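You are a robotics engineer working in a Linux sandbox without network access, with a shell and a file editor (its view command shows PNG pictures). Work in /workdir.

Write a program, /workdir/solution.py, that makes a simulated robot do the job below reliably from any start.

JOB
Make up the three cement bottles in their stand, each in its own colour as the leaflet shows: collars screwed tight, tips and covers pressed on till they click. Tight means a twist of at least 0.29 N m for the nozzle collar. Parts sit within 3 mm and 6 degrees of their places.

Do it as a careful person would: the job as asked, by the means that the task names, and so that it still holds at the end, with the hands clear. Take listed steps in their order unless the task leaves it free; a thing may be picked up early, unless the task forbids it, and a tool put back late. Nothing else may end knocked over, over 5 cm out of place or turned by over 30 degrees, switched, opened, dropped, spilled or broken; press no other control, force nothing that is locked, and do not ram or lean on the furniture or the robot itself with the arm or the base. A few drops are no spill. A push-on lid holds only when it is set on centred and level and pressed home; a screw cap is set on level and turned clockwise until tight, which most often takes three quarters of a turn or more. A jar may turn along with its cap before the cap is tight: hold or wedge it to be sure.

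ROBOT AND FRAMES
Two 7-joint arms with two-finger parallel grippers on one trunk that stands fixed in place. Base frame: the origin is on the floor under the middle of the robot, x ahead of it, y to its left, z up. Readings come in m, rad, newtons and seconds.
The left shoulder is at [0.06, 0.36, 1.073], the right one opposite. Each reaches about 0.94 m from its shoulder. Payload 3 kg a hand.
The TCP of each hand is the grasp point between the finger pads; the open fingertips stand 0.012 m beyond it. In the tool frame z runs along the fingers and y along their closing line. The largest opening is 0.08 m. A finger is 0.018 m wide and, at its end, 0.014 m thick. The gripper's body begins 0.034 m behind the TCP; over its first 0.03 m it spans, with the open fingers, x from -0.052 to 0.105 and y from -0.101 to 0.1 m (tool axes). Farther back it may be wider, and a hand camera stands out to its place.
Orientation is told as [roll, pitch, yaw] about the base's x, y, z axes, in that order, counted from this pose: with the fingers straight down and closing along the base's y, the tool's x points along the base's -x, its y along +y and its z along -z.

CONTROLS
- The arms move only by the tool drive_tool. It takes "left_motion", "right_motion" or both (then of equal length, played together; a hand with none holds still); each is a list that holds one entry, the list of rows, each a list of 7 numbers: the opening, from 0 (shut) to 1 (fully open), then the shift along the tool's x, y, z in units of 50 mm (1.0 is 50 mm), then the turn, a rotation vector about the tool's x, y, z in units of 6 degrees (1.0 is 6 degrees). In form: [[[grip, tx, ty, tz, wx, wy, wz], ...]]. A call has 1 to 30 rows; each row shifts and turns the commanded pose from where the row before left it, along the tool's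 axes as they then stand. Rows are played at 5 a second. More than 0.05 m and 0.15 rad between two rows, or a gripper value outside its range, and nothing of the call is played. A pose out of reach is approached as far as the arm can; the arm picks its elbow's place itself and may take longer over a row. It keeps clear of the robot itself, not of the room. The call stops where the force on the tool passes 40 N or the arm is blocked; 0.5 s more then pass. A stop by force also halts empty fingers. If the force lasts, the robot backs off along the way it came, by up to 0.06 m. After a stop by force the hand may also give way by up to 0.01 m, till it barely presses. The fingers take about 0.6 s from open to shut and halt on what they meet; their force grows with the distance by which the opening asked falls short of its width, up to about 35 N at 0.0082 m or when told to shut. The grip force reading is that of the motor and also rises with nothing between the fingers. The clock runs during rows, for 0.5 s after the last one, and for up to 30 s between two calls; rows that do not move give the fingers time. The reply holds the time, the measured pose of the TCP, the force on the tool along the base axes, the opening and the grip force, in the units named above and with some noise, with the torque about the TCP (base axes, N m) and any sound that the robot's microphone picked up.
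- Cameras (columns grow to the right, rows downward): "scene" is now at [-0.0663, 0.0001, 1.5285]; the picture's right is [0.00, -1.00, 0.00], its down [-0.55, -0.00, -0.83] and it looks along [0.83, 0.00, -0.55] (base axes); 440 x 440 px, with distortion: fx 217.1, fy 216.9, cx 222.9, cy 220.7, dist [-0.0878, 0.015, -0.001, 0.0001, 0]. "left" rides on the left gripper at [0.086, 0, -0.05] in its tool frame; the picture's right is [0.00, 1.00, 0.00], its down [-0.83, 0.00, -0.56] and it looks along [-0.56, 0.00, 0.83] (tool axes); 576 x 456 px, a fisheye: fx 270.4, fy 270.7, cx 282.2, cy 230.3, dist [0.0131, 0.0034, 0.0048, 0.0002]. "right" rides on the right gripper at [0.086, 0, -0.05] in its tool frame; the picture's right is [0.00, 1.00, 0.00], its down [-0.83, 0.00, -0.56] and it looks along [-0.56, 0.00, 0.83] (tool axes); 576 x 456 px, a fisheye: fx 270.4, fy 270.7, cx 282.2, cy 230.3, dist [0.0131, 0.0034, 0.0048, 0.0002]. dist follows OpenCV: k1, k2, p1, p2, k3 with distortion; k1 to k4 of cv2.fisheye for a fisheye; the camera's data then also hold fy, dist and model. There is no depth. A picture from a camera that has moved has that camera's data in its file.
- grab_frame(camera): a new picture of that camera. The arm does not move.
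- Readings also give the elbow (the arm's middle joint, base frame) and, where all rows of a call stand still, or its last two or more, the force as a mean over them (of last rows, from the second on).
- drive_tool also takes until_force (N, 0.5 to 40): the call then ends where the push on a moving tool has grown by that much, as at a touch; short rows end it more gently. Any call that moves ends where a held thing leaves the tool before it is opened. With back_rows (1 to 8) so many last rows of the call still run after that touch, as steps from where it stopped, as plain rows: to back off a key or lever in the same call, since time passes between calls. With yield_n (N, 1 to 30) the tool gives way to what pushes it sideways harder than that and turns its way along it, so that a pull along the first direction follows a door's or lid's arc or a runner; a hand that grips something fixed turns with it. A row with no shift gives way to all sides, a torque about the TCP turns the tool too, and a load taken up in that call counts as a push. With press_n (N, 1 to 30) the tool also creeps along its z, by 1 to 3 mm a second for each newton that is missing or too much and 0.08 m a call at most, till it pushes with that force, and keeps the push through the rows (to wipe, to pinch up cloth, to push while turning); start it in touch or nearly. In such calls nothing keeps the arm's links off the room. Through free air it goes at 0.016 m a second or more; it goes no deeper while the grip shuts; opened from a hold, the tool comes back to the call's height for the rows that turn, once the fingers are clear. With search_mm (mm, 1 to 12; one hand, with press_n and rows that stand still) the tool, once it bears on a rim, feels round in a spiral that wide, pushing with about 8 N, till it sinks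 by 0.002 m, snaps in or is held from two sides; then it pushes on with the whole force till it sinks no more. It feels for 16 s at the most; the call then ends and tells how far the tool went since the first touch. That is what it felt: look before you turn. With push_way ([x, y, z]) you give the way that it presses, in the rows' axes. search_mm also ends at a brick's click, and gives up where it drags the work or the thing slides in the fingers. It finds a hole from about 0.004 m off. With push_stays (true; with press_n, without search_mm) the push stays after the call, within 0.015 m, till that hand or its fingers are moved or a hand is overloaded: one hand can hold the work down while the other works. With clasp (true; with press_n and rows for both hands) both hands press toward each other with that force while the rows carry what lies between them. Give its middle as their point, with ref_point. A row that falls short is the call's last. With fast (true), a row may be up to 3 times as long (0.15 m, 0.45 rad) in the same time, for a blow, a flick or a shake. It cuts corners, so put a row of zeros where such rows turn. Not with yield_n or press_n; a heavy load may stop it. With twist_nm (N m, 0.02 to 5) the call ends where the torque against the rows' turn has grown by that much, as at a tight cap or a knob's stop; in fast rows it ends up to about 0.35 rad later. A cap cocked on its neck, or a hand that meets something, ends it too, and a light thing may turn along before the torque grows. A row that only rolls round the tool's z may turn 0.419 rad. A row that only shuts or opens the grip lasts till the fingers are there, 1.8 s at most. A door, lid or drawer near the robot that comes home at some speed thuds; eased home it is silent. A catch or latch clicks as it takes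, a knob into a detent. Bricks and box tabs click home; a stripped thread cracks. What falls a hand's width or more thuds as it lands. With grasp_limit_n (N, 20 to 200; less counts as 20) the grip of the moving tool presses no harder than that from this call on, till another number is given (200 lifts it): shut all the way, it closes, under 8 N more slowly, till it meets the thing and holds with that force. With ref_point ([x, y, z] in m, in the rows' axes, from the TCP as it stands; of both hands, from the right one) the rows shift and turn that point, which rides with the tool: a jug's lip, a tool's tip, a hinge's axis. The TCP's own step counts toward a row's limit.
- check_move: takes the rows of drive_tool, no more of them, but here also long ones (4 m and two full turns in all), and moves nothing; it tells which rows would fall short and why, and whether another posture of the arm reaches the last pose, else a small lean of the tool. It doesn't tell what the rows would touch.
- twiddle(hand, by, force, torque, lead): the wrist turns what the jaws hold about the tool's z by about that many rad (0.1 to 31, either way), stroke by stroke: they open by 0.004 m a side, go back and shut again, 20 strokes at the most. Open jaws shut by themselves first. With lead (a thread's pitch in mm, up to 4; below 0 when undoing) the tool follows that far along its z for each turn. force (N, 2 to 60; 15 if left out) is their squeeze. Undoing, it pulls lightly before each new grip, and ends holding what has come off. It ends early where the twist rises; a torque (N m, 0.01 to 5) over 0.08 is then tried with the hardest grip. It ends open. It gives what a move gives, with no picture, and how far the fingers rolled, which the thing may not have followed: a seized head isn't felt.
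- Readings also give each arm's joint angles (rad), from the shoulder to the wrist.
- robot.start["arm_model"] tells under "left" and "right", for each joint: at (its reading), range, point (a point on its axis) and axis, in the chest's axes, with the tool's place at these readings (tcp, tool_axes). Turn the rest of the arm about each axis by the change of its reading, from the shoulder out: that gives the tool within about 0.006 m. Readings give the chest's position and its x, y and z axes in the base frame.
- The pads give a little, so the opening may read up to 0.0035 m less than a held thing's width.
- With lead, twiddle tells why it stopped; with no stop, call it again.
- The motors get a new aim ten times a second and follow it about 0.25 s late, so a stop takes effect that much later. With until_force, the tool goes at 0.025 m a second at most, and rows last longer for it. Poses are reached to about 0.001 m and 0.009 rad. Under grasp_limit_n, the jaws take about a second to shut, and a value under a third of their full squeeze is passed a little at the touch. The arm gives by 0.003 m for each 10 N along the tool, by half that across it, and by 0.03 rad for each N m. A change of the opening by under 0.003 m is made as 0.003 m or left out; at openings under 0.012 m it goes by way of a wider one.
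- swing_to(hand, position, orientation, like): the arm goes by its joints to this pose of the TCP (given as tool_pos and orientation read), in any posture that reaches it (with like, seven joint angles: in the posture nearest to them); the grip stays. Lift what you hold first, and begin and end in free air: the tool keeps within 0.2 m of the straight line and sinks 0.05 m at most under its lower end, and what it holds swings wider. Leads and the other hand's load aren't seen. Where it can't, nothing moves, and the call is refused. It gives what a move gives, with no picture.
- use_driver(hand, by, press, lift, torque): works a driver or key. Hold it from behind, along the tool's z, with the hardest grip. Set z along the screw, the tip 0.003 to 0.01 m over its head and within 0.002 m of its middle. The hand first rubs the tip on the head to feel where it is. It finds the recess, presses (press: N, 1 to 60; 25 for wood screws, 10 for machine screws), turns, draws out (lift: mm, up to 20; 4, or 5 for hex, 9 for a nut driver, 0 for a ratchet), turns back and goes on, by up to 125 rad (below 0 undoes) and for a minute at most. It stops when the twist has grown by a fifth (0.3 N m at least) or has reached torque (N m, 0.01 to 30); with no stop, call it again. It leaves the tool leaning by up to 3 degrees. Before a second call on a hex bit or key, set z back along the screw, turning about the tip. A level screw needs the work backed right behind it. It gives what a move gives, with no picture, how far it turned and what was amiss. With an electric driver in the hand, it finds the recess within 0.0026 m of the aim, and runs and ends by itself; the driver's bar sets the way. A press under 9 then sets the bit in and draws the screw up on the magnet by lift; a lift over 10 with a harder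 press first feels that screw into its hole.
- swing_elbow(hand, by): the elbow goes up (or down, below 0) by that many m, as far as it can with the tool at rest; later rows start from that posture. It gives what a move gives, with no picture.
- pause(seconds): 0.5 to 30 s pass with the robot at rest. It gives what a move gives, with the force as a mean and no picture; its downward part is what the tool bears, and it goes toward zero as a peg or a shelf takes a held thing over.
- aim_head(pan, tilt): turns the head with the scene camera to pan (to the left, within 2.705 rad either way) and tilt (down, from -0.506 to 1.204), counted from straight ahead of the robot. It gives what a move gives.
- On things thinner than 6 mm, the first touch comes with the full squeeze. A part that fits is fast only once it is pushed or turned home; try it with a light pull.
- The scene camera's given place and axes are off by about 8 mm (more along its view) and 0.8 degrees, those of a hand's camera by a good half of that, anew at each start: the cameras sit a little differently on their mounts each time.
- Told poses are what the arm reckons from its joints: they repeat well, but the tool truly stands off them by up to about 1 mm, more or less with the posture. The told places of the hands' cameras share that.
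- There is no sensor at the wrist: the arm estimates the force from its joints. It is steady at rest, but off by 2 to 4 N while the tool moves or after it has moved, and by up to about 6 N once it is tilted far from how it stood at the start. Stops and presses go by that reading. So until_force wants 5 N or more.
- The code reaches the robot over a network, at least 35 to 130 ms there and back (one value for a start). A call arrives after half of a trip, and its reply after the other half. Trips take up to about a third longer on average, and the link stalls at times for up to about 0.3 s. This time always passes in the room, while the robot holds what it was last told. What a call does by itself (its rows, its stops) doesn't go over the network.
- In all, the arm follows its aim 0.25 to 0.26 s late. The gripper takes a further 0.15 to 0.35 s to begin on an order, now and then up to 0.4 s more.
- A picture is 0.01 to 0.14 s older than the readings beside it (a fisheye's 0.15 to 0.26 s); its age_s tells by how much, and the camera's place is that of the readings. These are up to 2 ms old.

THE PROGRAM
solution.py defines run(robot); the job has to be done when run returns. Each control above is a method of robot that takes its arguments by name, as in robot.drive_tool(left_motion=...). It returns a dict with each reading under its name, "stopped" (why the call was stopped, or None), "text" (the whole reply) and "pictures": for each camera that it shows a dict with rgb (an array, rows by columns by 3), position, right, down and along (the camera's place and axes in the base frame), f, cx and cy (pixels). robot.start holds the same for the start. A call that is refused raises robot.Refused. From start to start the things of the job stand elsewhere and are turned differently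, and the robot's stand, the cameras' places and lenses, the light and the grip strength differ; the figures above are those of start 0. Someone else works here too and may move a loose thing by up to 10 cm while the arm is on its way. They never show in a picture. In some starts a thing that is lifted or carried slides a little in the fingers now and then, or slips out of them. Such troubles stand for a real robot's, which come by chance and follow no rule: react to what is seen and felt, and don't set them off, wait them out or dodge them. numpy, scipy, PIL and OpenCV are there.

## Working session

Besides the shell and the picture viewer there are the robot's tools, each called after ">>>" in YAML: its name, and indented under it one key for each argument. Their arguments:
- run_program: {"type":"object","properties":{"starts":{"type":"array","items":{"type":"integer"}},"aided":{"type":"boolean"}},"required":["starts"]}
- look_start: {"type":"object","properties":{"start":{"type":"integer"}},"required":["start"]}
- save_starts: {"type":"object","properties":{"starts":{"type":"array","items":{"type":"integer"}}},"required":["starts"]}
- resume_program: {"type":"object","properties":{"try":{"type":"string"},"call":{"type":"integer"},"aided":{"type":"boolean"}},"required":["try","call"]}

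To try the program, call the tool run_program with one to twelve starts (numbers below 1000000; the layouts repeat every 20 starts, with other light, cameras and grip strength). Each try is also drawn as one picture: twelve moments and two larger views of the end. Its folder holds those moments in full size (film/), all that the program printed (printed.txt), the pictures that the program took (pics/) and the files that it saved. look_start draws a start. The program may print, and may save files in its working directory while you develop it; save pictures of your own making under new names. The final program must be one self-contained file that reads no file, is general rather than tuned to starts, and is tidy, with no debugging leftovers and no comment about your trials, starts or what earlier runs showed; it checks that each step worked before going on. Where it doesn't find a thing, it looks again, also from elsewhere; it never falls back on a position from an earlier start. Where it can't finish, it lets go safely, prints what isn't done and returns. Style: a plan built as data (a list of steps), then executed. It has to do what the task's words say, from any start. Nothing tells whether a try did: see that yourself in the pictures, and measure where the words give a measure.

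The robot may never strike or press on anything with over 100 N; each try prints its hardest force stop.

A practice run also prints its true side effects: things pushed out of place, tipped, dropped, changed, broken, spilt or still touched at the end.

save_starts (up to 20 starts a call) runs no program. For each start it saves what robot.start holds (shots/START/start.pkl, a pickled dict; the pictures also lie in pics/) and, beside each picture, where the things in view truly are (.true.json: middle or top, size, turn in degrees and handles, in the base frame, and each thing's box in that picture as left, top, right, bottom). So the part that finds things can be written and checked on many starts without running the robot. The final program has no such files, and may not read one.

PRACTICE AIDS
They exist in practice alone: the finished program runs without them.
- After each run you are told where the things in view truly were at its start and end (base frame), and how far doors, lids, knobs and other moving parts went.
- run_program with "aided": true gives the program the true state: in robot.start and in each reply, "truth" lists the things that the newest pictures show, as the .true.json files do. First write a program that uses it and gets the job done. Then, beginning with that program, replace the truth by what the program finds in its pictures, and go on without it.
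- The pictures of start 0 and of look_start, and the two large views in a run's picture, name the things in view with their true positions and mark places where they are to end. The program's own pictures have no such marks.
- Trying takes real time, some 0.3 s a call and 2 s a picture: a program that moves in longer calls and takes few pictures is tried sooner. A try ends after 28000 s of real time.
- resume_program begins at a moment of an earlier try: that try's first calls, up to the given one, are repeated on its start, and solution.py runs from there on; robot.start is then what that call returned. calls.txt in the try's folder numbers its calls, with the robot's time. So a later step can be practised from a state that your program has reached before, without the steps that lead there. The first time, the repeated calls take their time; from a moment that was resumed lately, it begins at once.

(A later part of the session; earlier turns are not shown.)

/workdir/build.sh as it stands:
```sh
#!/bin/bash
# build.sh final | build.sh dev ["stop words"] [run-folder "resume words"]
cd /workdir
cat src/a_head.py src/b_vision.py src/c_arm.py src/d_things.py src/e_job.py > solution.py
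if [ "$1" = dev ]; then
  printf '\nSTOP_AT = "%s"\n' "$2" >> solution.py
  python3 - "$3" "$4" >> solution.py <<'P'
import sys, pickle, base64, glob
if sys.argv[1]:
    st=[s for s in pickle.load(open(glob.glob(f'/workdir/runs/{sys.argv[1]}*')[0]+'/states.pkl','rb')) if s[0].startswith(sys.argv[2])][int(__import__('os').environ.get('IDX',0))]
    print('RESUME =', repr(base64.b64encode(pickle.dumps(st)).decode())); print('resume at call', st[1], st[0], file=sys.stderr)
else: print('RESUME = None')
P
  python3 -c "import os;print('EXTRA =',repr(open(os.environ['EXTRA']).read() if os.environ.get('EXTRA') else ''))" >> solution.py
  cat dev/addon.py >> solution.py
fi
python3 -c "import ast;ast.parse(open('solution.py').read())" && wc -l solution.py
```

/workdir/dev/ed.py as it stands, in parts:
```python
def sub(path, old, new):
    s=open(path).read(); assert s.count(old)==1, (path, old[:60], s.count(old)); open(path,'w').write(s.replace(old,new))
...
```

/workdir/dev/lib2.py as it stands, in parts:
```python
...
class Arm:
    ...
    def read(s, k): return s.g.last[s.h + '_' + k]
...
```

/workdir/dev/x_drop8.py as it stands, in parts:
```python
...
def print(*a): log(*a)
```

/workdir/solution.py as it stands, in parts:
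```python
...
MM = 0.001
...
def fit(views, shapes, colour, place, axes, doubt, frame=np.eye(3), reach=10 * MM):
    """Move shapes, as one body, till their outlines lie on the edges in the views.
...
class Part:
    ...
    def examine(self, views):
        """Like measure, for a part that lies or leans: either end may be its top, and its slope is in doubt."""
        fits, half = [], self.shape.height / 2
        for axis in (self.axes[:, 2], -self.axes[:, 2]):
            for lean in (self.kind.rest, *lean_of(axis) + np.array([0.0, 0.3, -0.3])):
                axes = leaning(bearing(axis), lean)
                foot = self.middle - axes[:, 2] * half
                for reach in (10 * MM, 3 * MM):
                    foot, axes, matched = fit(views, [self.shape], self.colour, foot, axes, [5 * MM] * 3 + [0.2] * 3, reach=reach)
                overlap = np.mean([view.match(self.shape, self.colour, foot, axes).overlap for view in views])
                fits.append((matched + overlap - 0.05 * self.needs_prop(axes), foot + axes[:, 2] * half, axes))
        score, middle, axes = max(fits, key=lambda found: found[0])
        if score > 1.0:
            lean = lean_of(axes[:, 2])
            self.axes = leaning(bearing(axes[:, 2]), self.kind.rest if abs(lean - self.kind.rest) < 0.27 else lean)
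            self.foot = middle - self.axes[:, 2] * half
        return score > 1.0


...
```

```bash
cd /workdir && python3 - <<'E'
exec(open('dev/ed.py').read())
sub(D,"""                    foot, axes, matched = fit(views, [self.shape], self.colour, foot, axes, [5 * MM] * 3 + [0.2] * 3, reach=reach)
""","""                    foot, axes, matched = fit(views, [self.shape], self.colour, foot, axes, [5 * MM] * 3 + [0.2] * 3,
                                              reach=reach)
""")
E
./build.sh final && awk 'length>128{print FILENAME": "FNR": "length}' solution.py; cat src/c_arm.py; python3 - <<'E'
import ast,re,collections
s=open('/workdir/solution.py').read()
t=ast.parse(s)
names=[n.name for n in ast.walk(t) if isinstance(n,(ast.FunctionDef,ast.ClassDef))]
for n in ast.walk(t):
    if isinstance(n,ast.Name) and isinstance(n.ctx,ast.Store) and n.id.isupper(): names.append(n.id)
for n in set(names):
    if len(re.findall(r'\b'+n+r'\b',s))<2: print('unused',n)
E
```

```text
1461 solution.py
# ---------------------------------------------------------------- hands

def tool_axes(yaw, tilt=0.0):
    """Fingers down, turned by yaw; a tilt above zero lowers the camera."""
    return turn(UP * yaw) @ turn([0, -tilt, 0]) @ FINGERS_DOWN


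class Link:
    """The robot, and its latest readings."""

    def __init__(self, robot):
        self.robot, self.reply = robot, robot.start

    def call(self, control, **arguments):
        try:
            self.reply = getattr(self.robot, control)(**arguments)
        except self.robot.Refused as refusal:
            raise Refusal(f'{control} was refused: {refusal}') from None
        return self.reply


class Hand:
    SHIFT_UNIT, TURN_UNIT, OPEN = 50 * MM, np.radians(6), 80 * MM
    PAD = np.array([0, 0, 4 * MM])
    TWIST_LIMIT, TUCKED, LOCKED = np.radians(142), -0.15, 0.35
    UPPER_ARM, FOREARM = 0.326, 0.392
    BODY = (((-22, -101, -110), (22, 101, -34)), ((-52, -16, -80), (-20, 16, -45)), ((72, -15, -82), (112, 15, -43)),
            ((-50, -50, -260), (50, 50, -110)))
    FINGER = (((-9, 0, -6), (9, 14, 12)), ((-11, 8, -34), (11, 27, -6)))

    def __init__(self, link, side):
        self.link, self.side = link, side
        self.sign = 1 if side == 'left' else -1
        self.shoulder = np.array([0.06, 0.36 * self.sign, 1.073])
        self.lens = np.array([0.086, 0.0, -0.0504])
        self.lens_axes = turn([0, -np.arctan2(0.5617, 0.8273), 0]) @ turn(UP * np.pi / 2)
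        self.opening = self.OPEN
        self.load = self.load_foot = self.load_axes = None
        self.aim, self.aim_axes = self.place, self.axes

    def reading(self, name):
        return np.array(self.link.reply[f'{self.side}_{name}'])

    @property
    def place(self):
        return self.reading('tool_pos')

    @property
    def axes(self):
        return Rotation.from_euler('xyz', self.reading('orientation')).as_matrix() @ FINGERS_DOWN

    @property
    def is_level(self):
        return self.axes[2, 2] > -0.3

    @property
    def load_pose(self):
        return self.place + self.axes @ self.load_foot, self.axes @ self.load_axes

    def is_at(self, place, axes, shift, spin):
        return length((place - self.place) * [1, 1, 0.5]) < shift and length(turn_of(axes @ self.axes.T)) < spin

    def wrist(self, place, axes):
        """Where the end of the forearm lies from the shoulder in that pose."""
        flange = place - self.shoulder - 0.207 * axes[:, 2]
        return flange - 0.088 * unit(flange - (flange @ axes[:, 2]) * axes[:, 2])

    def spare_reach(self, place, axes):
        return self.UPPER_ARM + self.FOREARM - length(self.wrist(place, axes))

    def wrist_bend(self, place, axes):
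        """How far the fingers point below the line of the forearm; near zero the wrist flips and the elbow drops."""
        wrist = self.wrist(place, axes)
        far = length(wrist)
        cosine = (far ** 2 + self.FOREARM ** 2 - self.UPPER_ARM ** 2) / (2 * far * self.FOREARM)
        slope = np.arccos(min(cosine, 1.0)) - np.arcsin(wrist[2] / far) + 0.21
        return -np.arcsin(axes[:, 2] @ (np.sin(slope) * unit(wrist * [1, 1, 0]) + np.cos(slope) * UP))

    def strain(self, place, axes):
        """How awkward a pose is for the arm to take from where it is; endless if it cannot."""
        spare, twist, bend = self.spare_reach(place, axes), self.twist(place, axes), self.wrist_bend(place, axes)
        jut = self.sign * self.wrist(place, axes)[1] - max(0.0, self.sign * (place - self.shoulder)[1])
        if spare < 0 or abs(twist) > self.TWIST_LIMIT or bend < 0.15 or jut > 40 * MM:
            return np.inf
        return (0.1 * abs(twist - 0.8 * self.sign) + 0.03 * length(turn_of(axes @ self.axes.T))
                + max(0.0, 0.5 - spare / (40 * MM)) + max(0.0, 0.4 - bend))

    def within_reach(self, place, axes):
        while self.spare_reach(place, axes) < 5 * MM:
            place = place + 2 * MM * unit(self.shoulder - place)
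        return place

    def middle_yaw(self, place):
        """The yaw at which the wrist's last joint is in the middle of its range."""
        return bearing(place - self.shoulder) - 0.8 * self.sign

    def posture(self, place, axes):
        """A pose as seven numbers that can be blended: place, lean and a yaw within the wrist's range."""
        lean = swing(-UP, axes[:, 2])
        twist = bearing(-turn(-lean) @ axes[:, 0]) - self.middle_yaw(place)
        return np.r_[place, lean, self.middle_yaw(place) + (twist + np.pi) % (2 * np.pi) - np.pi]

    def twist(self, place, axes):
        return self.posture(place, axes)[6] - self.middle_yaw(place)

    def path(self, start, start_axes, end, end_axes, step):
        first, last = self.posture(start, start_axes), self.posture(end, end_axes)
        change = last - first
        count = int(max(length(change[:3]) / step, (length(change[3:6]) + abs(change[6])) / 0.13)) + 1
        return [(pose[:3], turn(pose[3:6]) @ tool_axes(pose[6])) for pose in np.linspace(first, last, count + 1)[1:]]

    def boxes(self, opening, loaded=True):
        """Lowest and highest corners of the boxes that the hand and its load fill, in the tool frame."""
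        finger = np.array(self.FINGER) * MM + [0, opening / 2, 0]
        boxes = [np.array(self.BODY) * MM, finger, np.sort(finger * [1, -1, 1], axis=1)]
        if loaded and self.load:
            points = self.load_foot + self.load.shape.surface @ self.load_axes.T
            boxes.append([[points.min(0), points.max(0)]])
        return np.concatenate(boxes)

    def sweep(self, *openings):
        """The boxes that the empty hand fills while its fingers move between these openings."""
        return np.concatenate([self.boxes(width, False) for width in np.linspace(min(openings), max(openings), 4)])

    def drive(self, rows, **how):
        """Play rows of shifts and turns; returns whether they all ran."""
        rows = [[self.opening / self.OPEN, *map(float, row)] for row in rows]
        reply = self.link.call('drive_tool', **{f'{self.side}_motion': [rows]}, **how)
        stopped, shortfall = reply['stopped'], length(self.aim - self.place) * ('out of reach' in reply['text'])
        if stopped or shortfall or 'press_n' in how:
            self.aim, self.aim_axes = self.place, self.axes
        if self.load and (self.reading('width') < 2 * MM or 'left the tool' in (stopped or '')):
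            part, self.load = self.load, None
            part.lose(self.place)
            raise Trouble(f'the {part} is not between the fingers')
        if stopped and 'until_force' not in how:
            raise Trouble(f'the {self.side} hand was stopped: {stopped}')
        if shortfall > 12 * MM:
            raise Trouble(f'the {self.side} hand fell {shortfall / MM:.0f} mm short of its aim')
        return not stopped

    def follow(self, poses, **how):
        for start in range(0, len(poses), 30):
            rows = []
            for place, axes in poses[start:start + 30]:
                shift = np.round((place - self.aim) @ self.aim_axes, 4)
                spin = np.round(turn_of(self.aim_axes.T @ axes) / self.TURN_UNIT, 2)
                rows.append(np.r_[shift / self.SHIFT_UNIT, spin])
                self.aim = self.aim + self.aim_axes @ shift
                self.aim_axes = self.aim_axes @ turn(spin * self.TURN_UNIT)
            if not self.drive(rows, **how):
                return False
        return True

    def go(self, place, axes=None, step=35 * MM, **how):
        return self.follow(self.path(self.aim, self.aim_axes, place, self.aim_axes if axes is None else axes, step), **how)

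    def cruise(self, place, axes):
        """A long way through free air, with an eye on the elbow."""
        for _ in range(25):
            with suppress(Refusal):
                self.mend_posture()
            poses = self.path(self.aim, self.aim_axes, place, axes, 35 * MM)
            self.follow(poses[:4])
            if len(poses) <= 4:
                return
        raise Trouble(f'the {self.side} hand does not get on its way')

    def mend_posture(self):
        """Bend an elbow that has locked straight, and tuck in one that has drifted sideways into the room."""
        angles = self.reading('joint angles')
        if angles[3] < self.LOCKED:
            angles[3] = 1.2
            self.swing_to(self.place + 60 * MM * unit(self.shoulder - self.place), self.axes, angles.tolist())
        elif abs(angles[2] - self.TUCKED) > 0.25:
            self.swing_to(self.place, self.axes, self.tucked_posture().tolist())

    def tucked_posture(self):
        """The joint angles that leave the tool where it is and have the elbow a little inside the arm's upright plane."""
        model, angles = self.link.robot.start['arm_model'][self.side], self.reading('joint angles')
        for _ in range(20):
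            spin, shift, screws = np.eye(3), np.zeros(3), []
            for point, axis, change in zip(np.array(model['point']), np.array(model['axis']), angles - model['at']):
                screws.append(np.r_[np.cross(spin @ point + shift, spin @ axis), spin @ axis])
                shift, spin = shift + spin @ (point - turn(axis * change) @ point), spin @ turn(axis * change)
            idle_way = np.linalg.svd(np.transpose(screws))[2][-1]
            angles = angles + idle_way * np.clip((self.TUCKED - angles[2]) / idle_way[2], -0.15, 0.15)
        return angles

    def settle(self, place, axes):
        """Go to a pose in free air and take out what error is left."""
        self.go(place, axes, 8 * MM)
        for _ in range(4):
            miss, spin = place - self.place, turn_of(axes @ self.axes.T)
            if self.is_at(place, axes, 0.3 * MM, 0.01):
                break
            if self.is_at(place, axes, 8 * MM, 0.1):
                self.follow([(self.aim + 0.8 * miss, turn(0.8 * spin) @ self.aim_axes)])
            else:
                self.aim, self.aim_axes = self.place, self.axes
                self.go(place, axes, 8 * MM)
        self.aim, self.aim_axes = self.place, self.axes
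        if not self.is_at(place, axes, 2 * MM, 0.05):
            raise Trouble(f'the {self.side} hand fell short of its aim')

    def roll(self, angle, step=0.4, **how):
        """Turn about the fingers' axis; above zero is clockwise as seen from the wrist."""
        count = int(np.ceil(abs(angle) / step))
        spin = round(angle / count / self.TURN_UNIT, 2)
        self.aim_axes = self.aim_axes @ turn(UP * spin * count * self.TURN_UNIT)
        self.drive([[0, 0, 0, 0, 0, spin]] * count, **how)

    def swing_to(self, place, axes, like):
        angles = Rotation.from_matrix(axes @ FINGERS_DOWN).as_euler('xyz')
        stopped = self.link.call('swing_to', hand=self.side, position=place.tolist(), orientation=angles.tolist(),
                                 like=like)['stopped']
        self.aim, self.aim_axes = self.place, self.axes
        if stopped:
            raise Trouble(f'the {self.side} arm was stopped: {stopped}')

    def jaws(self, opening):
        if opening != self.opening:
            self.opening = opening
            self.drive([np.zeros(6)])

    def ease_open(self, by):
        self.jaws(min(self.OPEN, round(float(self.reading('width')) + by, 3)))

    def take(self, part):
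        """Shut the fingers on a part; they centre it and, unless it lies end to end between them, square it up."""
        foot, axes = (part.foot - self.place) @ self.axes, self.axes.T @ part.axes
        if abs(axes[1, 2]) < 0.8:
            axes = turn(swing(axes[:, 2], unit(axes[:, 2] * [1, 0, 1]))) @ axes
        foot[1] = -axes[1, 2] * part.shape.height / 2
        self.load, self.load_foot, self.load_axes = part, foot, axes
        part.lose(part.foot)
        self.jaws(0.0)

    def look(self):
        self.link.call('pause', seconds=0.5)
        picture = self.link.robot.grab_frame(camera=self.side)['pictures'][self.side]
        return View(picture, self.place + self.axes @ self.lens, self.axes @ self.lens_axes)

    def calibrate(self):
        """Find how the camera sits on its mount from where it shows the open finger pads."""
        self.jaws(self.OPEN)
        place, axes, matched = fit([self.look()], [PadShape(-1), PadShape(1)], 'black', self.place, self.axes,
                                   [4 * MM] * 3 + [0.005] * 3, reach=12 * MM)
        if matched < 0.8:
            raise Trouble(f'the {self.side} camera does not show the finger pads clearly')
        self.lens = (self.place + self.axes @ self.lens - place) @ axes
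        self.lens_axes = axes.T @ self.axes @ self.lens_axes


def gap(boxes, place, axes, points):
    """The distance from boxes that ride on the tool to the nearest of the points."""
    local = ((points - place) @ axes)[:, None]
    return length(np.maximum(0, np.maximum(boxes[:, 0] - local, local - boxes[:, 1]))).min()


def lowest(boxes, place, axes):
    """The height of the lowest corner of boxes that ride on the tool."""
    return place[2] + (boxes * axes[2]).min(1).sum(1).min()
```

>>> run_program:
  starts: [2006,2108,2209,2310,2411,2512,2613,2714,2815,2917,3018,3119]
  aided: false

```text
start 2006: the program ran to its end; ended at 1408 s after 1210 calls; force stops 0; side effects: none; picture: runs/054_start2006/film.png
truly, at the start (base frame, m): blue-banded bottle middle [0.72, 0.385, 0.766], turned -90.0 degrees; green-banded bottle middle [0.81, 0.33, 0.766], turned -90.0 degrees; yellow-banded bottle middle [0.81, 0.435, 0.766], turned -90.0 degrees; nozzle collar middle [0.83, -0.305, 0.743], turned -90.0 degrees; dispensing tip middle [0.75, -0.235, 0.752], turned -90.0 degrees; tip cover middle [0.68, -0.285, 0.75], turned -90.0 degrees; nozzle collar middle [0.83, -0.185, 0.743], turned -90.0 degrees; dispensing tip middle [0.75, -0.285, 0.752], turned -90.0 degrees; tip cover middle [0.68, -0.235, 0.75], turned -90.0 degrees; nozzle collar middle [0.83, -0.245, 0.743], turned -90.0 degrees; dispensing tip middle [0.75, -0.185, 0.752], turned -90.0 degrees; tip cover middle [0.68, -0.185, 0.75], turned -90.0 degrees; bottle stand middle [0.755, 0.055, 0.742], turned -90.0 degrees; cement bottle board middle [0.75, 0.055, 0.73], turned -90.0 degrees
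truly, at the end (base frame, m): blue-banded bottle middle [0.756, 0.129, 0.772], turned -101.0 degrees; green-banded bottle middle [0.756, 0.054, 0.772], turned -102.0 degrees; yellow-banded bottle middle [0.756, -0.02, 0.772], turned 149.0 degrees; nozzle collar middle [0.756, 0.129, 0.815], turned -175.0 degrees; dispensing tip middle [0.756, 0.129, 0.84], turned -150.0 degrees; tip cover middle [0.755, 0.129, 0.849], turned -150.0 degrees; nozzle collar middle [0.756, 0.054, 0.815], turned -27.0 degrees; dispensing tip middle [0.756, 0.054, 0.841], turned -150.0 degrees; tip cover middle [0.756, 0.054, 0.849], turned -150.0 degrees; nozzle collar middle [0.756, -0.02, 0.815], turned -166.0 degrees; dispensing tip middle [0.756, -0.021, 0.841], turned 166.0 degrees; tip cover middle [0.756, -0.021, 0.849], turned -75.0 degrees
The blue collar took a twist of about 0.50 N m.
The green collar took a twist of about 0.47 N m.
The yellow collar took a twist of about 0.53 N m.
All three bottles are made up.

start 2108: the program ran to its end; ended at 1603 s after 1340 calls; force stops 0; side effects: none; picture: runs/054_start2108/film.png
truly, at the start (base frame, m): blue-banded bottle middle [0.72, 0.385, 0.766], turned -90.0 degrees; green-banded bottle middle [0.81, 0.33, 0.766], turned -90.0 degrees; yellow-banded bottle middle [0.81, 0.435, 0.766], turned -90.0 degrees; nozzle collar middle [0.83, -0.305, 0.743], turned -90.0 degrees; dispensing tip middle [0.75, -0.235, 0.752], turned -90.0 degrees; tip cover middle [0.68, -0.285, 0.75], turned -90.0 degrees; nozzle collar middle [0.83, -0.185, 0.743], turned -90.0 degrees; dispensing tip middle [0.75, -0.285, 0.752], turned -90.0 degrees; tip cover middle [0.68, -0.235, 0.75], turned -90.0 degrees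; nozzle collar middle [0.83, -0.245, 0.743], turned -90.0 degrees; dispensing tip middle [0.75, -0.185, 0.752], turned -90.0 degrees; tip cover middle [0.68, -0.185, 0.75], turned -90.0 degrees; bottle stand middle [0.755, 0.055, 0.742], turned -90.0 degrees; cement bottle board middle [0.75, 0.055, 0.73], turned -90.0 degrees
truly, at the end (base frame, m): blue-banded bottle middle [0.756, 0.129, 0.772], turned -84.0 degrees; green-banded bottle middle [0.756, 0.054, 0.772], turned -104.0 degrees; yellow-banded bottle middle [0.756, -0.02, 0.772], turned -127.0 degrees; nozzle collar middle [0.756, 0.129, 0.815], turned -139.0 degrees; dispensing tip middle [0.756, 0.129, 0.841], turned -150.0 degrees; tip cover middle [0.756, 0.129, 0.849], turned -151.0 degrees; nozzle collar middle [0.756, 0.054, 0.815], turned -29.0 degrees; dispensing tip middle [0.756, 0.054, 0.841], turned -139.0 degrees; tip cover middle [0.756, 0.054, 0.849], turned -151.0 degrees; nozzle collar middle [0.756, -0.02, 0.815], turned -62.0 degrees; dispensing tip middle [0.756, -0.02, 0.841], turned -74.0 degrees; tip cover middle [0.756, -0.02, 0.849], turned -75.0 degrees
stand the yellow bottle in its pocket: the yellow bottle stopped 17 mm short of the floor of its pocket
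The blue collar took a twist of about 0.44 N m.
The green collar took a twist of about 0.51 N m.
The yellow collar took a twist of about 0.57 N m.
press the green tip on: the green tip is not between the fingers
All three bottles are made up.

start 2209: the program ran to its end; ended at 1450 s after 1204 calls; force stops 0; side effects: none; picture: runs/054_start2209/film.png
truly, at the start (base frame, m): blue-banded bottle middle [0.72, 0.385, 0.766], turned -90.0 degrees; green-banded bottle middle [0.81, 0.33, 0.766], turned -90.0 degrees; yellow-banded bottle middle [0.81, 0.435, 0.766], turned -90.0 degrees; nozzle collar middle [0.83, -0.305, 0.743], turned -90.0 degrees; dispensing tip middle [0.75, -0.235, 0.752], turned -90.0 degrees; tip cover middle [0.68, -0.285, 0.75], turned -90.0 degrees; nozzle collar middle [0.83, -0.185, 0.743], turned -90.0 degrees; dispensing tip middle [0.75, -0.285, 0.752], turned -90.0 degrees; tip cover middle [0.68, -0.235, 0.75], turned -90.0 degrees; nozzle collar middle [0.83, -0.245, 0.743], turned -90.0 degrees; dispensing tip middle [0.75, -0.185, 0.752], turned -90.0 degrees; tip cover middle [0.68, -0.185, 0.75], turned -90.0 degrees; bottle stand middle [0.755, 0.055, 0.742], turned -90.0 degrees; cement bottle board middle [0.75, 0.055, 0.73], turned -90.0 degrees
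truly, at the end (base frame, m): blue-banded bottle middle [0.757, 0.129, 0.772], turned -104.0 degrees; green-banded bottle middle [0.757, 0.055, 0.772], turned -103.0 degrees; yellow-banded bottle middle [0.757, -0.02, 0.772], turned -132.0 degrees; nozzle collar middle [0.757, 0.129, 0.815], turned -163.0 degrees; dispensing tip middle [0.757, 0.129, 0.84], turned -136.0 degrees; tip cover middle [0.757, 0.129, 0.849], turned -150.0 degrees; nozzle collar middle [0.757, 0.055, 0.815], turned -52.0 degrees; dispensing tip middle [0.757, 0.055, 0.841], turned -151.0 degrees; tip cover middle [0.757, 0.055, 0.849], turned -150.0 degrees; nozzle collar middle [0.757, -0.02, 0.815], turned -80.0 degrees; dispensing tip middle [0.757, -0.02, 0.841], turned -44.0 degrees; tip cover middle [0.757, -0.02, 0.849], turned -75.0 degrees
The blue collar took a twist of about 0.55 N m.
The green collar took a twist of about 0.49 N m.
The yellow collar took a twist of about 0.45 N m.
All three bottles are made up.

start 2310: the program ran to its end; ended at 1466 s after 1219 calls; force stops 0; side effects: none; picture: runs/054_start2310/film.png
truly, at the start (base frame, m): blue-banded bottle middle [0.72, 0.385, 0.766], turned -90.0 degrees; green-banded bottle middle [0.81, 0.33, 0.766], turned -90.0 degrees; yellow-banded bottle middle [0.81, 0.435, 0.766], turned -90.0 degrees; nozzle collar middle [0.83, -0.305, 0.743], turned -90.0 degrees; dispensing tip middle [0.75, -0.235, 0.752], turned -90.0 degrees; tip cover middle [0.68, -0.285, 0.75], turned -90.0 degrees; nozzle collar middle [0.83, -0.185, 0.743], turned -90.0 degrees; dispensing tip middle [0.75, -0.285, 0.752], turned -90.0 degrees; tip cover middle [0.68, -0.235, 0.75], turned -90.0 degrees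; nozzle collar middle [0.83, -0.245, 0.743], turned -90.0 degrees; dispensing tip middle [0.75, -0.185, 0.752], turned -90.0 degrees; tip cover middle [0.68, -0.185, 0.75], turned -90.0 degrees; bottle stand middle [0.755, 0.055, 0.742], turned -90.0 degrees; cement bottle board middle [0.75, 0.055, 0.73], turned -90.0 degrees
truly, at the end (base frame, m): blue-banded bottle middle [0.757, 0.129, 0.772], turned -85.0 degrees; green-banded bottle middle [0.756, 0.053, 0.772], turned -106.0 degrees; yellow-banded bottle middle [0.756, -0.021, 0.772], turned -132.0 degrees; nozzle collar middle [0.757, 0.129, 0.815], turned -144.0 degrees; dispensing tip middle [0.757, 0.129, 0.841], turned -136.0 degrees; tip cover middle [0.757, 0.129, 0.849], turned -150.0 degrees; nozzle collar middle [0.756, 0.053, 0.815], turned -31.0 degrees; dispensing tip middle [0.756, 0.053, 0.84], turned -138.0 degrees; tip cover middle [0.756, 0.053, 0.849], turned -151.0 degrees; nozzle collar middle [0.756, -0.021, 0.815], turned -49.0 degrees; dispensing tip middle [0.756, -0.021, 0.841], turned -63.0 degrees; tip cover middle [0.756, -0.021, 0.849], turned -75.0 degrees
The blue collar took a twist of about 0.50 N m.
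The green collar took a twist of about 0.45 N m.
The yellow collar took a twist of about 0.47 N m.
All three bottles are made up.

start 2411: the program ran to its end; ended at 1524 s after 1250 calls; force stops 0; side effects: none; picture: runs/054_start2411/film.png
truly, at the start (base frame, m): blue-banded bottle middle [0.72, 0.385, 0.766], turned -90.0 degrees; green-banded bottle middle [0.81, 0.33, 0.766], turned -90.0 degrees; yellow-banded bottle middle [0.81, 0.435, 0.766], turned -90.0 degrees; nozzle collar middle [0.83, -0.305, 0.743], turned -90.0 degrees; dispensing tip middle [0.75, -0.235, 0.752], turned -90.0 degrees; tip cover middle [0.68, -0.285, 0.75], turned -90.0 degrees; nozzle collar middle [0.83, -0.185, 0.743], turned -90.0 degrees; dispensing tip middle [0.75, -0.285, 0.752], turned -90.0 degrees; tip cover middle [0.68, -0.235, 0.75], turned -90.0 degrees; nozzle collar middle [0.83, -0.245, 0.743], turned -90.0 degrees; dispensing tip middle [0.75, -0.185, 0.752], turned -90.0 degrees; tip cover middle [0.68, -0.185, 0.75], turned -90.0 degrees; bottle stand middle [0.755, 0.055, 0.742], turned -90.0 degrees; cement bottle board middle [0.75, 0.055, 0.73], turned -90.0 degrees
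truly, at the end (base frame, m): blue-banded bottle middle [0.756, 0.129, 0.772], turned 179.0 degrees; green-banded bottle middle [0.756, 0.053, 0.772], turned -103.0 degrees; yellow-banded bottle middle [0.756, -0.02, 0.772], turned -133.0 degrees; nozzle collar middle [0.756, 0.129, 0.815], turned 135.0 degrees; dispensing tip middle [0.756, 0.129, 0.84], turned -152.0 degrees; tip cover middle [0.756, 0.129, 0.849], turned -152.0 degrees; nozzle collar middle [0.756, 0.053, 0.815], turned -43.0 degrees; dispensing tip middle [0.756, 0.054, 0.84], turned -156.0 degrees; tip cover middle [0.756, 0.054, 0.849], turned -150.0 degrees; nozzle collar middle [0.756, -0.02, 0.815], turned -57.0 degrees; dispensing tip middle [0.756, -0.02, 0.84], turned -15.0 degrees; tip cover middle [0.756, -0.021, 0.849], turned -75.0 degrees
The blue collar took a twist of about 0.60 N m.
The green collar took a twist of about 0.56 N m.
The yellow collar took a twist of about 0.57 N m.
All three bottles are made up.

start 2512: the program ran to its end; ended at 1458 s after 1222 calls; force stops 0; side effects: none; picture: runs/054_start2512/film.png
truly, at the start (base frame, m): blue-banded bottle middle [0.72, 0.385, 0.766], turned -90.0 degrees; green-banded bottle middle [0.81, 0.33, 0.766], turned -90.0 degrees; yellow-banded bottle middle [0.81, 0.435, 0.766], turned -90.0 degrees; nozzle collar middle [0.83, -0.305, 0.743], turned -90.0 degrees; dispensing tip middle [0.75, -0.235, 0.752], turned -90.0 degrees; tip cover middle [0.68, -0.285, 0.75], turned -90.0 degrees; nozzle collar middle [0.83, -0.185, 0.743], turned -90.0 degrees; dispensing tip middle [0.75, -0.285, 0.752], turned -90.0 degrees; tip cover middle [0.68, -0.235, 0.75], turned -90.0 degrees;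 nozzle collar middle [0.83, -0.245, 0.743], turned -90.0 degrees; dispensing tip middle [0.75, -0.185, 0.752], turned -90.0 degrees; tip cover middle [0.68, -0.185, 0.75], turned -90.0 degrees; bottle stand middle [0.755, 0.055, 0.742], turned -90.0 degrees; cement bottle board middle [0.75, 0.055, 0.73], turned -90.0 degrees
truly, at the end (base frame, m): blue-banded bottle middle [0.756, 0.129, 0.772], turned -178.0 degrees; green-banded bottle middle [0.756, 0.055, 0.772], turned -103.0 degrees; yellow-banded bottle middle [0.756, -0.02, 0.772], turned -133.0 degrees; nozzle collar middle [0.756, 0.129, 0.815], turned 136.0 degrees; dispensing tip middle [0.756, 0.129, 0.841], turned -150.0 degrees; tip cover middle [0.756, 0.129, 0.849], turned -150.0 degrees; nozzle collar middle [0.756, 0.055, 0.815], turned -30.0 degrees; dispensing tip middle [0.756, 0.055, 0.84], turned -149.0 degrees; tip cover middle [0.756, 0.055, 0.849], turned -151.0 degrees; nozzle collar middle [0.756, -0.02, 0.815], turned -58.0 degrees; dispensing tip middle [0.756, -0.02, 0.84], turned -134.0 degrees; tip cover middle [0.756, -0.02, 0.849], turned -89.0 degrees
The blue collar took a twist of about 0.59 N m.
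The green collar took a twist of about 0.48 N m.
The yellow collar took a twist of about 0.46 N m.
All three bottles are made up.

start 2613: the program ran to its end; ended at 1395 s after 1231 calls; force stops 0; side effects: none; picture: runs/054_start2613/film.png
truly, at the start (base frame, m): blue-banded bottle middle [0.72, 0.385, 0.766], turned -90.0 degrees; green-banded bottle middle [0.81, 0.33, 0.766], turned -90.0 degrees; yellow-banded bottle middle [0.81, 0.435, 0.766], turned -90.0 degrees; nozzle collar middle [0.83, -0.305, 0.743], turned -90.0 degrees; dispensing tip middle [0.75, -0.235, 0.752], turned -90.0 degrees; tip cover middle [0.68, -0.285, 0.75], turned -90.0 degrees; nozzle collar middle [0.83, -0.185, 0.743], turned -90.0 degrees; dispensing tip middle [0.75, -0.285, 0.752], turned -90.0 degrees; tip cover middle [0.68, -0.235, 0.75], turned -90.0 degrees; nozzle collar middle [0.83, -0.245, 0.743], turned -90.0 degrees; dispensing tip middle [0.75, -0.185, 0.752], turned -90.0 degrees; tip cover middle [0.68, -0.185, 0.75], turned -90.0 degrees; bottle stand middle [0.755, 0.055, 0.742], turned -90.0 degrees; cement bottle board middle [0.75, 0.055, 0.73], turned -90.0 degrees
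truly, at the end (base frame, m): blue-banded bottle middle [0.756, 0.128, 0.772], turned -105.0 degrees; green-banded bottle middle [0.756, 0.053, 0.772], turned -105.0 degrees; yellow-banded bottle middle [0.755, -0.02, 0.772], turned -133.0 degrees; nozzle collar middle [0.756, 0.128, 0.815], turned -151.0 degrees; dispensing tip middle [0.756, 0.128, 0.84], turned -151.0 degrees; tip cover middle [0.756, 0.129, 0.849], turned -151.0 degrees; nozzle collar middle [0.756, 0.053, 0.815], turned -29.0 degrees; dispensing tip middle [0.756, 0.053, 0.841], turned -150.0 degrees; tip cover middle [0.756, 0.053, 0.849], turned -150.0 degrees; nozzle collar middle [0.755, -0.02, 0.815], turned -88.0 degrees; dispensing tip middle [0.755, -0.021, 0.84], turned -119.0 degrees; tip cover middle [0.756, -0.021, 0.849], turned -74.0 degrees
The blue collar took a twist of about 0.54 N m.
The green collar took a twist of about 0.51 N m.
The yellow collar took a twist of about 0.54 N m.
All three bottles are made up.

start 2714: the program ran to its end; ended at 1373 s after 1217 calls; force stops 0; side effects: none; picture: runs/054_start2714/film.png
truly, at the start (base frame, m): blue-banded bottle middle [0.72, 0.385, 0.766], turned -90.0 degrees; green-banded bottle middle [0.81, 0.33, 0.766], turned -90.0 degrees; yellow-banded bottle middle [0.81, 0.435, 0.766], turned -90.0 degrees; nozzle collar middle [0.83, -0.305, 0.743], turned -90.0 degrees; dispensing tip middle [0.75, -0.235, 0.752], turned -90.0 degrees; tip cover middle [0.68, -0.285, 0.75], turned -90.0 degrees; nozzle collar middle [0.83, -0.185, 0.743], turned -90.0 degrees; dispensing tip middle [0.75, -0.285, 0.752], turned -90.0 degrees; tip cover middle [0.68, -0.235, 0.75], turned -90.0 degrees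; nozzle collar middle [0.83, -0.245, 0.743], turned -90.0 degrees; dispensing tip middle [0.75, -0.185, 0.752], turned -90.0 degrees; tip cover middle [0.68, -0.185, 0.75], turned -90.0 degrees; bottle stand middle [0.755, 0.055, 0.742], turned -90.0 degrees; cement bottle board middle [0.75, 0.055, 0.73], turned -90.0 degrees
truly, at the end (base frame, m): blue-banded bottle middle [0.756, 0.129, 0.772], turned -93.0 degrees; green-banded bottle middle [0.757, 0.054, 0.772], turned 179.0 degrees; yellow-banded bottle middle [0.756, -0.021, 0.772], turned -132.0 degrees; nozzle collar middle [0.756, 0.129, 0.815], turned -139.0 degrees; dispensing tip middle [0.756, 0.129, 0.841], turned -151.0 degrees; tip cover middle [0.756, 0.129, 0.849], turned -150.0 degrees; nozzle collar middle [0.757, 0.054, 0.815], turned -106.0 degrees; dispensing tip middle [0.757, 0.054, 0.84], turned -152.0 degrees; tip cover middle [0.757, 0.054, 0.849], turned -150.0 degrees; nozzle collar middle [0.756, -0.021, 0.815], turned -43.0 degrees; dispensing tip middle [0.756, -0.021, 0.84], turned -165.0 degrees; tip cover middle [0.756, -0.021, 0.849], turned -75.0 degrees
The blue collar took a twist of about 0.60 N m.
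The green collar took a twist of about 0.51 N m.
The yellow collar took a twist of about 0.58 N m.
All three bottles are made up.

start 2815: the program ran to its end; ended at 1477 s after 1268 calls; force stops 0; side effects: none; picture: runs/054_start2815/film.png
truly, at the start (base frame, m): blue-banded bottle middle [0.72, 0.385, 0.766], turned -90.0 degrees; green-banded bottle middle [0.81, 0.33, 0.766], turned -90.0 degrees; yellow-banded bottle middle [0.81, 0.435, 0.766], turned -90.0 degrees; nozzle collar middle [0.83, -0.305, 0.743], turned -90.0 degrees; dispensing tip middle [0.75, -0.235, 0.752], turned -90.0 degrees; tip cover middle [0.68, -0.285, 0.75], turned -90.0 degrees; nozzle collar middle [0.83, -0.185, 0.743], turned -90.0 degrees; dispensing tip middle [0.75, -0.285, 0.752], turned -90.0 degrees; tip cover middle [0.68, -0.235, 0.75], turned -90.0 degrees; nozzle collar middle [0.83, -0.245, 0.743], turned -90.0 degrees; dispensing tip middle [0.75, -0.185, 0.752], turned -90.0 degrees; tip cover middle [0.68, -0.185, 0.75], turned -90.0 degrees; bottle stand middle [0.755, 0.055, 0.742], turned -90.0 degrees; cement bottle board middle [0.75, 0.055, 0.73], turned -90.0 degrees
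truly, at the end (base frame, m): blue-banded bottle middle [0.757, 0.129, 0.772], turned -102.0 degrees; green-banded bottle middle [0.757, 0.054, 0.772], turned -102.0 degrees; yellow-banded bottle middle [0.756, -0.02, 0.772], turned -131.0 degrees; nozzle collar middle [0.757, 0.129, 0.815], turned -147.0 degrees; dispensing tip middle [0.757, 0.129, 0.84], turned -150.0 degrees; tip cover middle [0.757, 0.129, 0.849], turned -150.0 degrees; nozzle collar middle [0.757, 0.054, 0.815], turned -34.0 degrees; dispensing tip middle [0.757, 0.054, 0.841], turned -150.0 degrees; tip cover middle [0.757, 0.054, 0.849], turned -150.0 degrees; nozzle collar middle [0.756, -0.02, 0.815], turned -72.0 degrees; dispensing tip middle [0.756, -0.02, 0.84], turned -30.0 degrees; tip cover middle [0.756, -0.02, 0.849], turned -75.0 degrees
The blue collar took a twist of about 0.56 N m.
The green collar took a twist of about 0.51 N m.
The yellow collar took a twist of about 0.58 N m.
All three bottles are made up.

start 2917: the program ran to its end; ended at 1473 s after 1241 calls; force stops 0; side effects: none; picture: runs/054_start2917/film.png
truly, at the start (base frame, m): blue-banded bottle middle [0.72, 0.385, 0.766], turned -90.0 degrees; green-banded bottle middle [0.81, 0.33, 0.766], turned -90.0 degrees; yellow-banded bottle middle [0.81, 0.435, 0.766], turned -90.0 degrees; nozzle collar middle [0.83, -0.305, 0.743], turned -90.0 degrees; dispensing tip middle [0.75, -0.235, 0.752], turned -90.0 degrees; tip cover middle [0.68, -0.285, 0.75], turned -90.0 degrees; nozzle collar middle [0.83, -0.185, 0.743], turned -90.0 degrees; dispensing tip middle [0.75, -0.285, 0.752], turned -90.0 degrees; tip cover middle [0.68, -0.235, 0.75], turned -90.0 degrees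; nozzle collar middle [0.83, -0.245, 0.743], turned -90.0 degrees; dispensing tip middle [0.75, -0.185, 0.752], turned -90.0 degrees; tip cover middle [0.68, -0.185, 0.75], turned -90.0 degrees; bottle stand middle [0.755, 0.055, 0.742], turned -90.0 degrees; cement bottle board middle [0.75, 0.055, 0.73], turned -90.0 degrees
truly, at the end (base frame, m): blue-banded bottle middle [0.757, 0.129, 0.772], turned -104.0 degrees; green-banded bottle middle [0.756, 0.054, 0.772], turned -102.0 degrees; yellow-banded bottle middle [0.756, -0.02, 0.772], turned -133.0 degrees; nozzle collar middle [0.757, 0.129, 0.815], turned -152.0 degrees; dispensing tip middle [0.757, 0.129, 0.841], turned -151.0 degrees; tip cover middle [0.757, 0.129, 0.849], turned -150.0 degrees; nozzle collar middle [0.756, 0.054, 0.815], turned -28.0 degrees; dispensing tip middle [0.757, 0.054, 0.84], turned 178.0 degrees; tip cover middle [0.757, 0.054, 0.849], turned -151.0 degrees; nozzle collar middle [0.756, -0.02, 0.815], turned -72.0 degrees; dispensing tip middle [0.756, -0.021, 0.84], turned -105.0 degrees; tip cover middle [0.756, -0.021, 0.849], turned -75.0 degrees
The blue collar took a twist of about 0.48 N m.
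The green collar took a twist of about 0.48 N m.
The yellow collar took a twist of about 0.58 N m.
All three bottles are made up.

start 3018: the program ran to its end; ended at 1443 s after 1253 calls; force stops 0; side effects: none; picture: runs/054_start3018/film.png
truly, at the start (base frame, m): blue-banded bottle middle [0.72, 0.385, 0.766], turned -90.0 degrees; green-banded bottle middle [0.81, 0.33, 0.766], turned -90.0 degrees; yellow-banded bottle middle [0.81, 0.435, 0.766], turned -90.0 degrees; nozzle collar middle [0.83, -0.305, 0.743], turned -90.0 degrees; dispensing tip middle [0.75, -0.235, 0.752], turned -90.0 degrees; tip cover middle [0.68, -0.285, 0.75], turned -90.0 degrees; nozzle collar middle [0.83, -0.185, 0.743], turned -90.0 degrees; dispensing tip middle [0.75, -0.285, 0.752], turned -90.0 degrees; tip cover middle [0.68, -0.235, 0.75], turned -90.0 degrees; nozzle collar middle [0.83, -0.245, 0.743], turned -90.0 degrees; dispensing tip middle [0.75, -0.185, 0.752], turned -90.0 degrees; tip cover middle [0.68, -0.185, 0.75], turned -90.0 degrees; bottle stand middle [0.755, 0.055, 0.742], turned -90.0 degrees; cement bottle board middle [0.75, 0.055, 0.73], turned -90.0 degrees; leaflet middle [1.044, 0.089, 0.853], turned -93.0 degrees
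truly, at the end (base frame, m): blue-banded bottle middle [0.757, 0.129, 0.772], turned -101.0 degrees; green-banded bottle middle [0.757, 0.053, 0.772], turned -102.0 degrees; yellow-banded bottle middle [0.757, -0.02, 0.772], turned -130.0 degrees; nozzle collar middle [0.757, 0.129, 0.815], turned -147.0 degrees; dispensing tip middle [0.757, 0.129, 0.841], turned -151.0 degrees; tip cover middle [0.757, 0.129, 0.849], turned -150.0 degrees; nozzle collar middle [0.757, 0.053, 0.815], turned -27.0 degrees; dispensing tip middle [0.757, 0.053, 0.84], turned -149.0 degrees; tip cover middle [0.757, 0.053, 0.849], turned -150.0 degrees; nozzle collar middle [0.757, -0.02, 0.815], turned -50.0 degrees; dispensing tip middle [0.757, -0.021, 0.841], turned -90.0 degrees; tip cover middle [0.757, -0.021, 0.849], turned -76.0 degrees
The blue collar took a twist of about 0.40 N m.
The green collar took a twist of about 0.57 N m.
The yellow collar took a twist of about 0.51 N m.
All three bottles are made up.

start 3119: the program ran to its end; ended at 1464 s after 1228 calls; force stops 0; side effects: none; picture: runs/054_start3119/film.png
truly, at the start (base frame, m): blue-banded bottle middle [0.72, 0.385, 0.766], turned -90.0 degrees; green-banded bottle middle [0.81, 0.33, 0.766], turned -90.0 degrees; yellow-banded bottle middle [0.81, 0.435, 0.766], turned -90.0 degrees; nozzle collar middle [0.83, -0.305, 0.743], turned -90.0 degrees; dispensing tip middle [0.75, -0.235, 0.752], turned -90.0 degrees; tip cover middle [0.68, -0.285, 0.75], turned -90.0 degrees; nozzle collar middle [0.83, -0.185, 0.743], turned -90.0 degrees; dispensing tip middle [0.75, -0.285, 0.752], turned -90.0 degrees; tip cover middle [0.68, -0.235, 0.75], turned -90.0 degrees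; nozzle collar middle [0.83, -0.245, 0.743], turned -90.0 degrees; dispensing tip middle [0.75, -0.185, 0.752], turned -90.0 degrees; tip cover middle [0.68, -0.185, 0.75], turned -90.0 degrees; bottle stand middle [0.755, 0.055, 0.742], turned -90.0 degrees; cement bottle board middle [0.75, 0.055, 0.73], turned -90.0 degrees
truly, at the end (base frame, m): blue-banded bottle middle [0.757, 0.129, 0.772], turned -103.0 degrees; green-banded bottle middle [0.757, 0.055, 0.772], turned -103.0 degrees; yellow-banded bottle middle [0.756, -0.02, 0.772], turned -133.0 degrees; nozzle collar middle [0.757, 0.129, 0.815], turned -162.0 degrees; dispensing tip middle [0.757, 0.13, 0.841], turned -153.0 degrees; tip cover middle [0.757, 0.13, 0.849], turned -150.0 degrees; nozzle collar middle [0.757, 0.055, 0.815], turned -47.0 degrees; dispensing tip middle [0.757, 0.055, 0.84], turned -150.0 degrees; tip cover middle [0.757, 0.055, 0.849], turned -149.0 degrees; nozzle collar middle [0.756, -0.02, 0.815], turned -73.0 degrees; dispensing tip middle [0.757, -0.02, 0.841], turned -104.0 degrees; tip cover middle [0.757, -0.02, 0.849], turned -75.0 degrees
The blue collar took a twist of about 0.55 N m.
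The green collar took a twist of about 0.53 N m.
The yellow collar took a twist of about 0.51 N m.
All three bottles are made up.
```

```bash
cd /workdir && cp solution.py /tmp/solution_12of12.py && cp -r src /tmp/src_ctx11_b && for d in runs/054_*; do echo $d $(grep -c "heard: snap" $d/calls.txt 2>/dev/null) $(grep -c thud $d/calls.txt) $(grep -c crack $d/calls.txt); done; ls runs/054_start2108; head -5 runs/054_start2108/calls.txt | cut -c1-250
```

```text
runs/054_start2006 0 0 0
runs/054_start2108 0 0 0
runs/054_start2209 0 0 0
runs/054_start2310 0 0 0
runs/054_start2411 0 0 0
runs/054_start2512 0 0 0
runs/054_start2613 0 0 0
runs/054_start2714 0 0 0
runs/054_start2815 0 0 0
runs/054_start2917 0 0 0
runs/054_start3018 0 0 0
runs/054_start3119 0 0 0
calls.txt
film
film.png
pics
printed.txt
solution.py
1 1.8 s drive_tool
2 2.9 s pause
3 3.1 s grab_frame
4 5.0 s drive_tool
5 6.1 s pause
```

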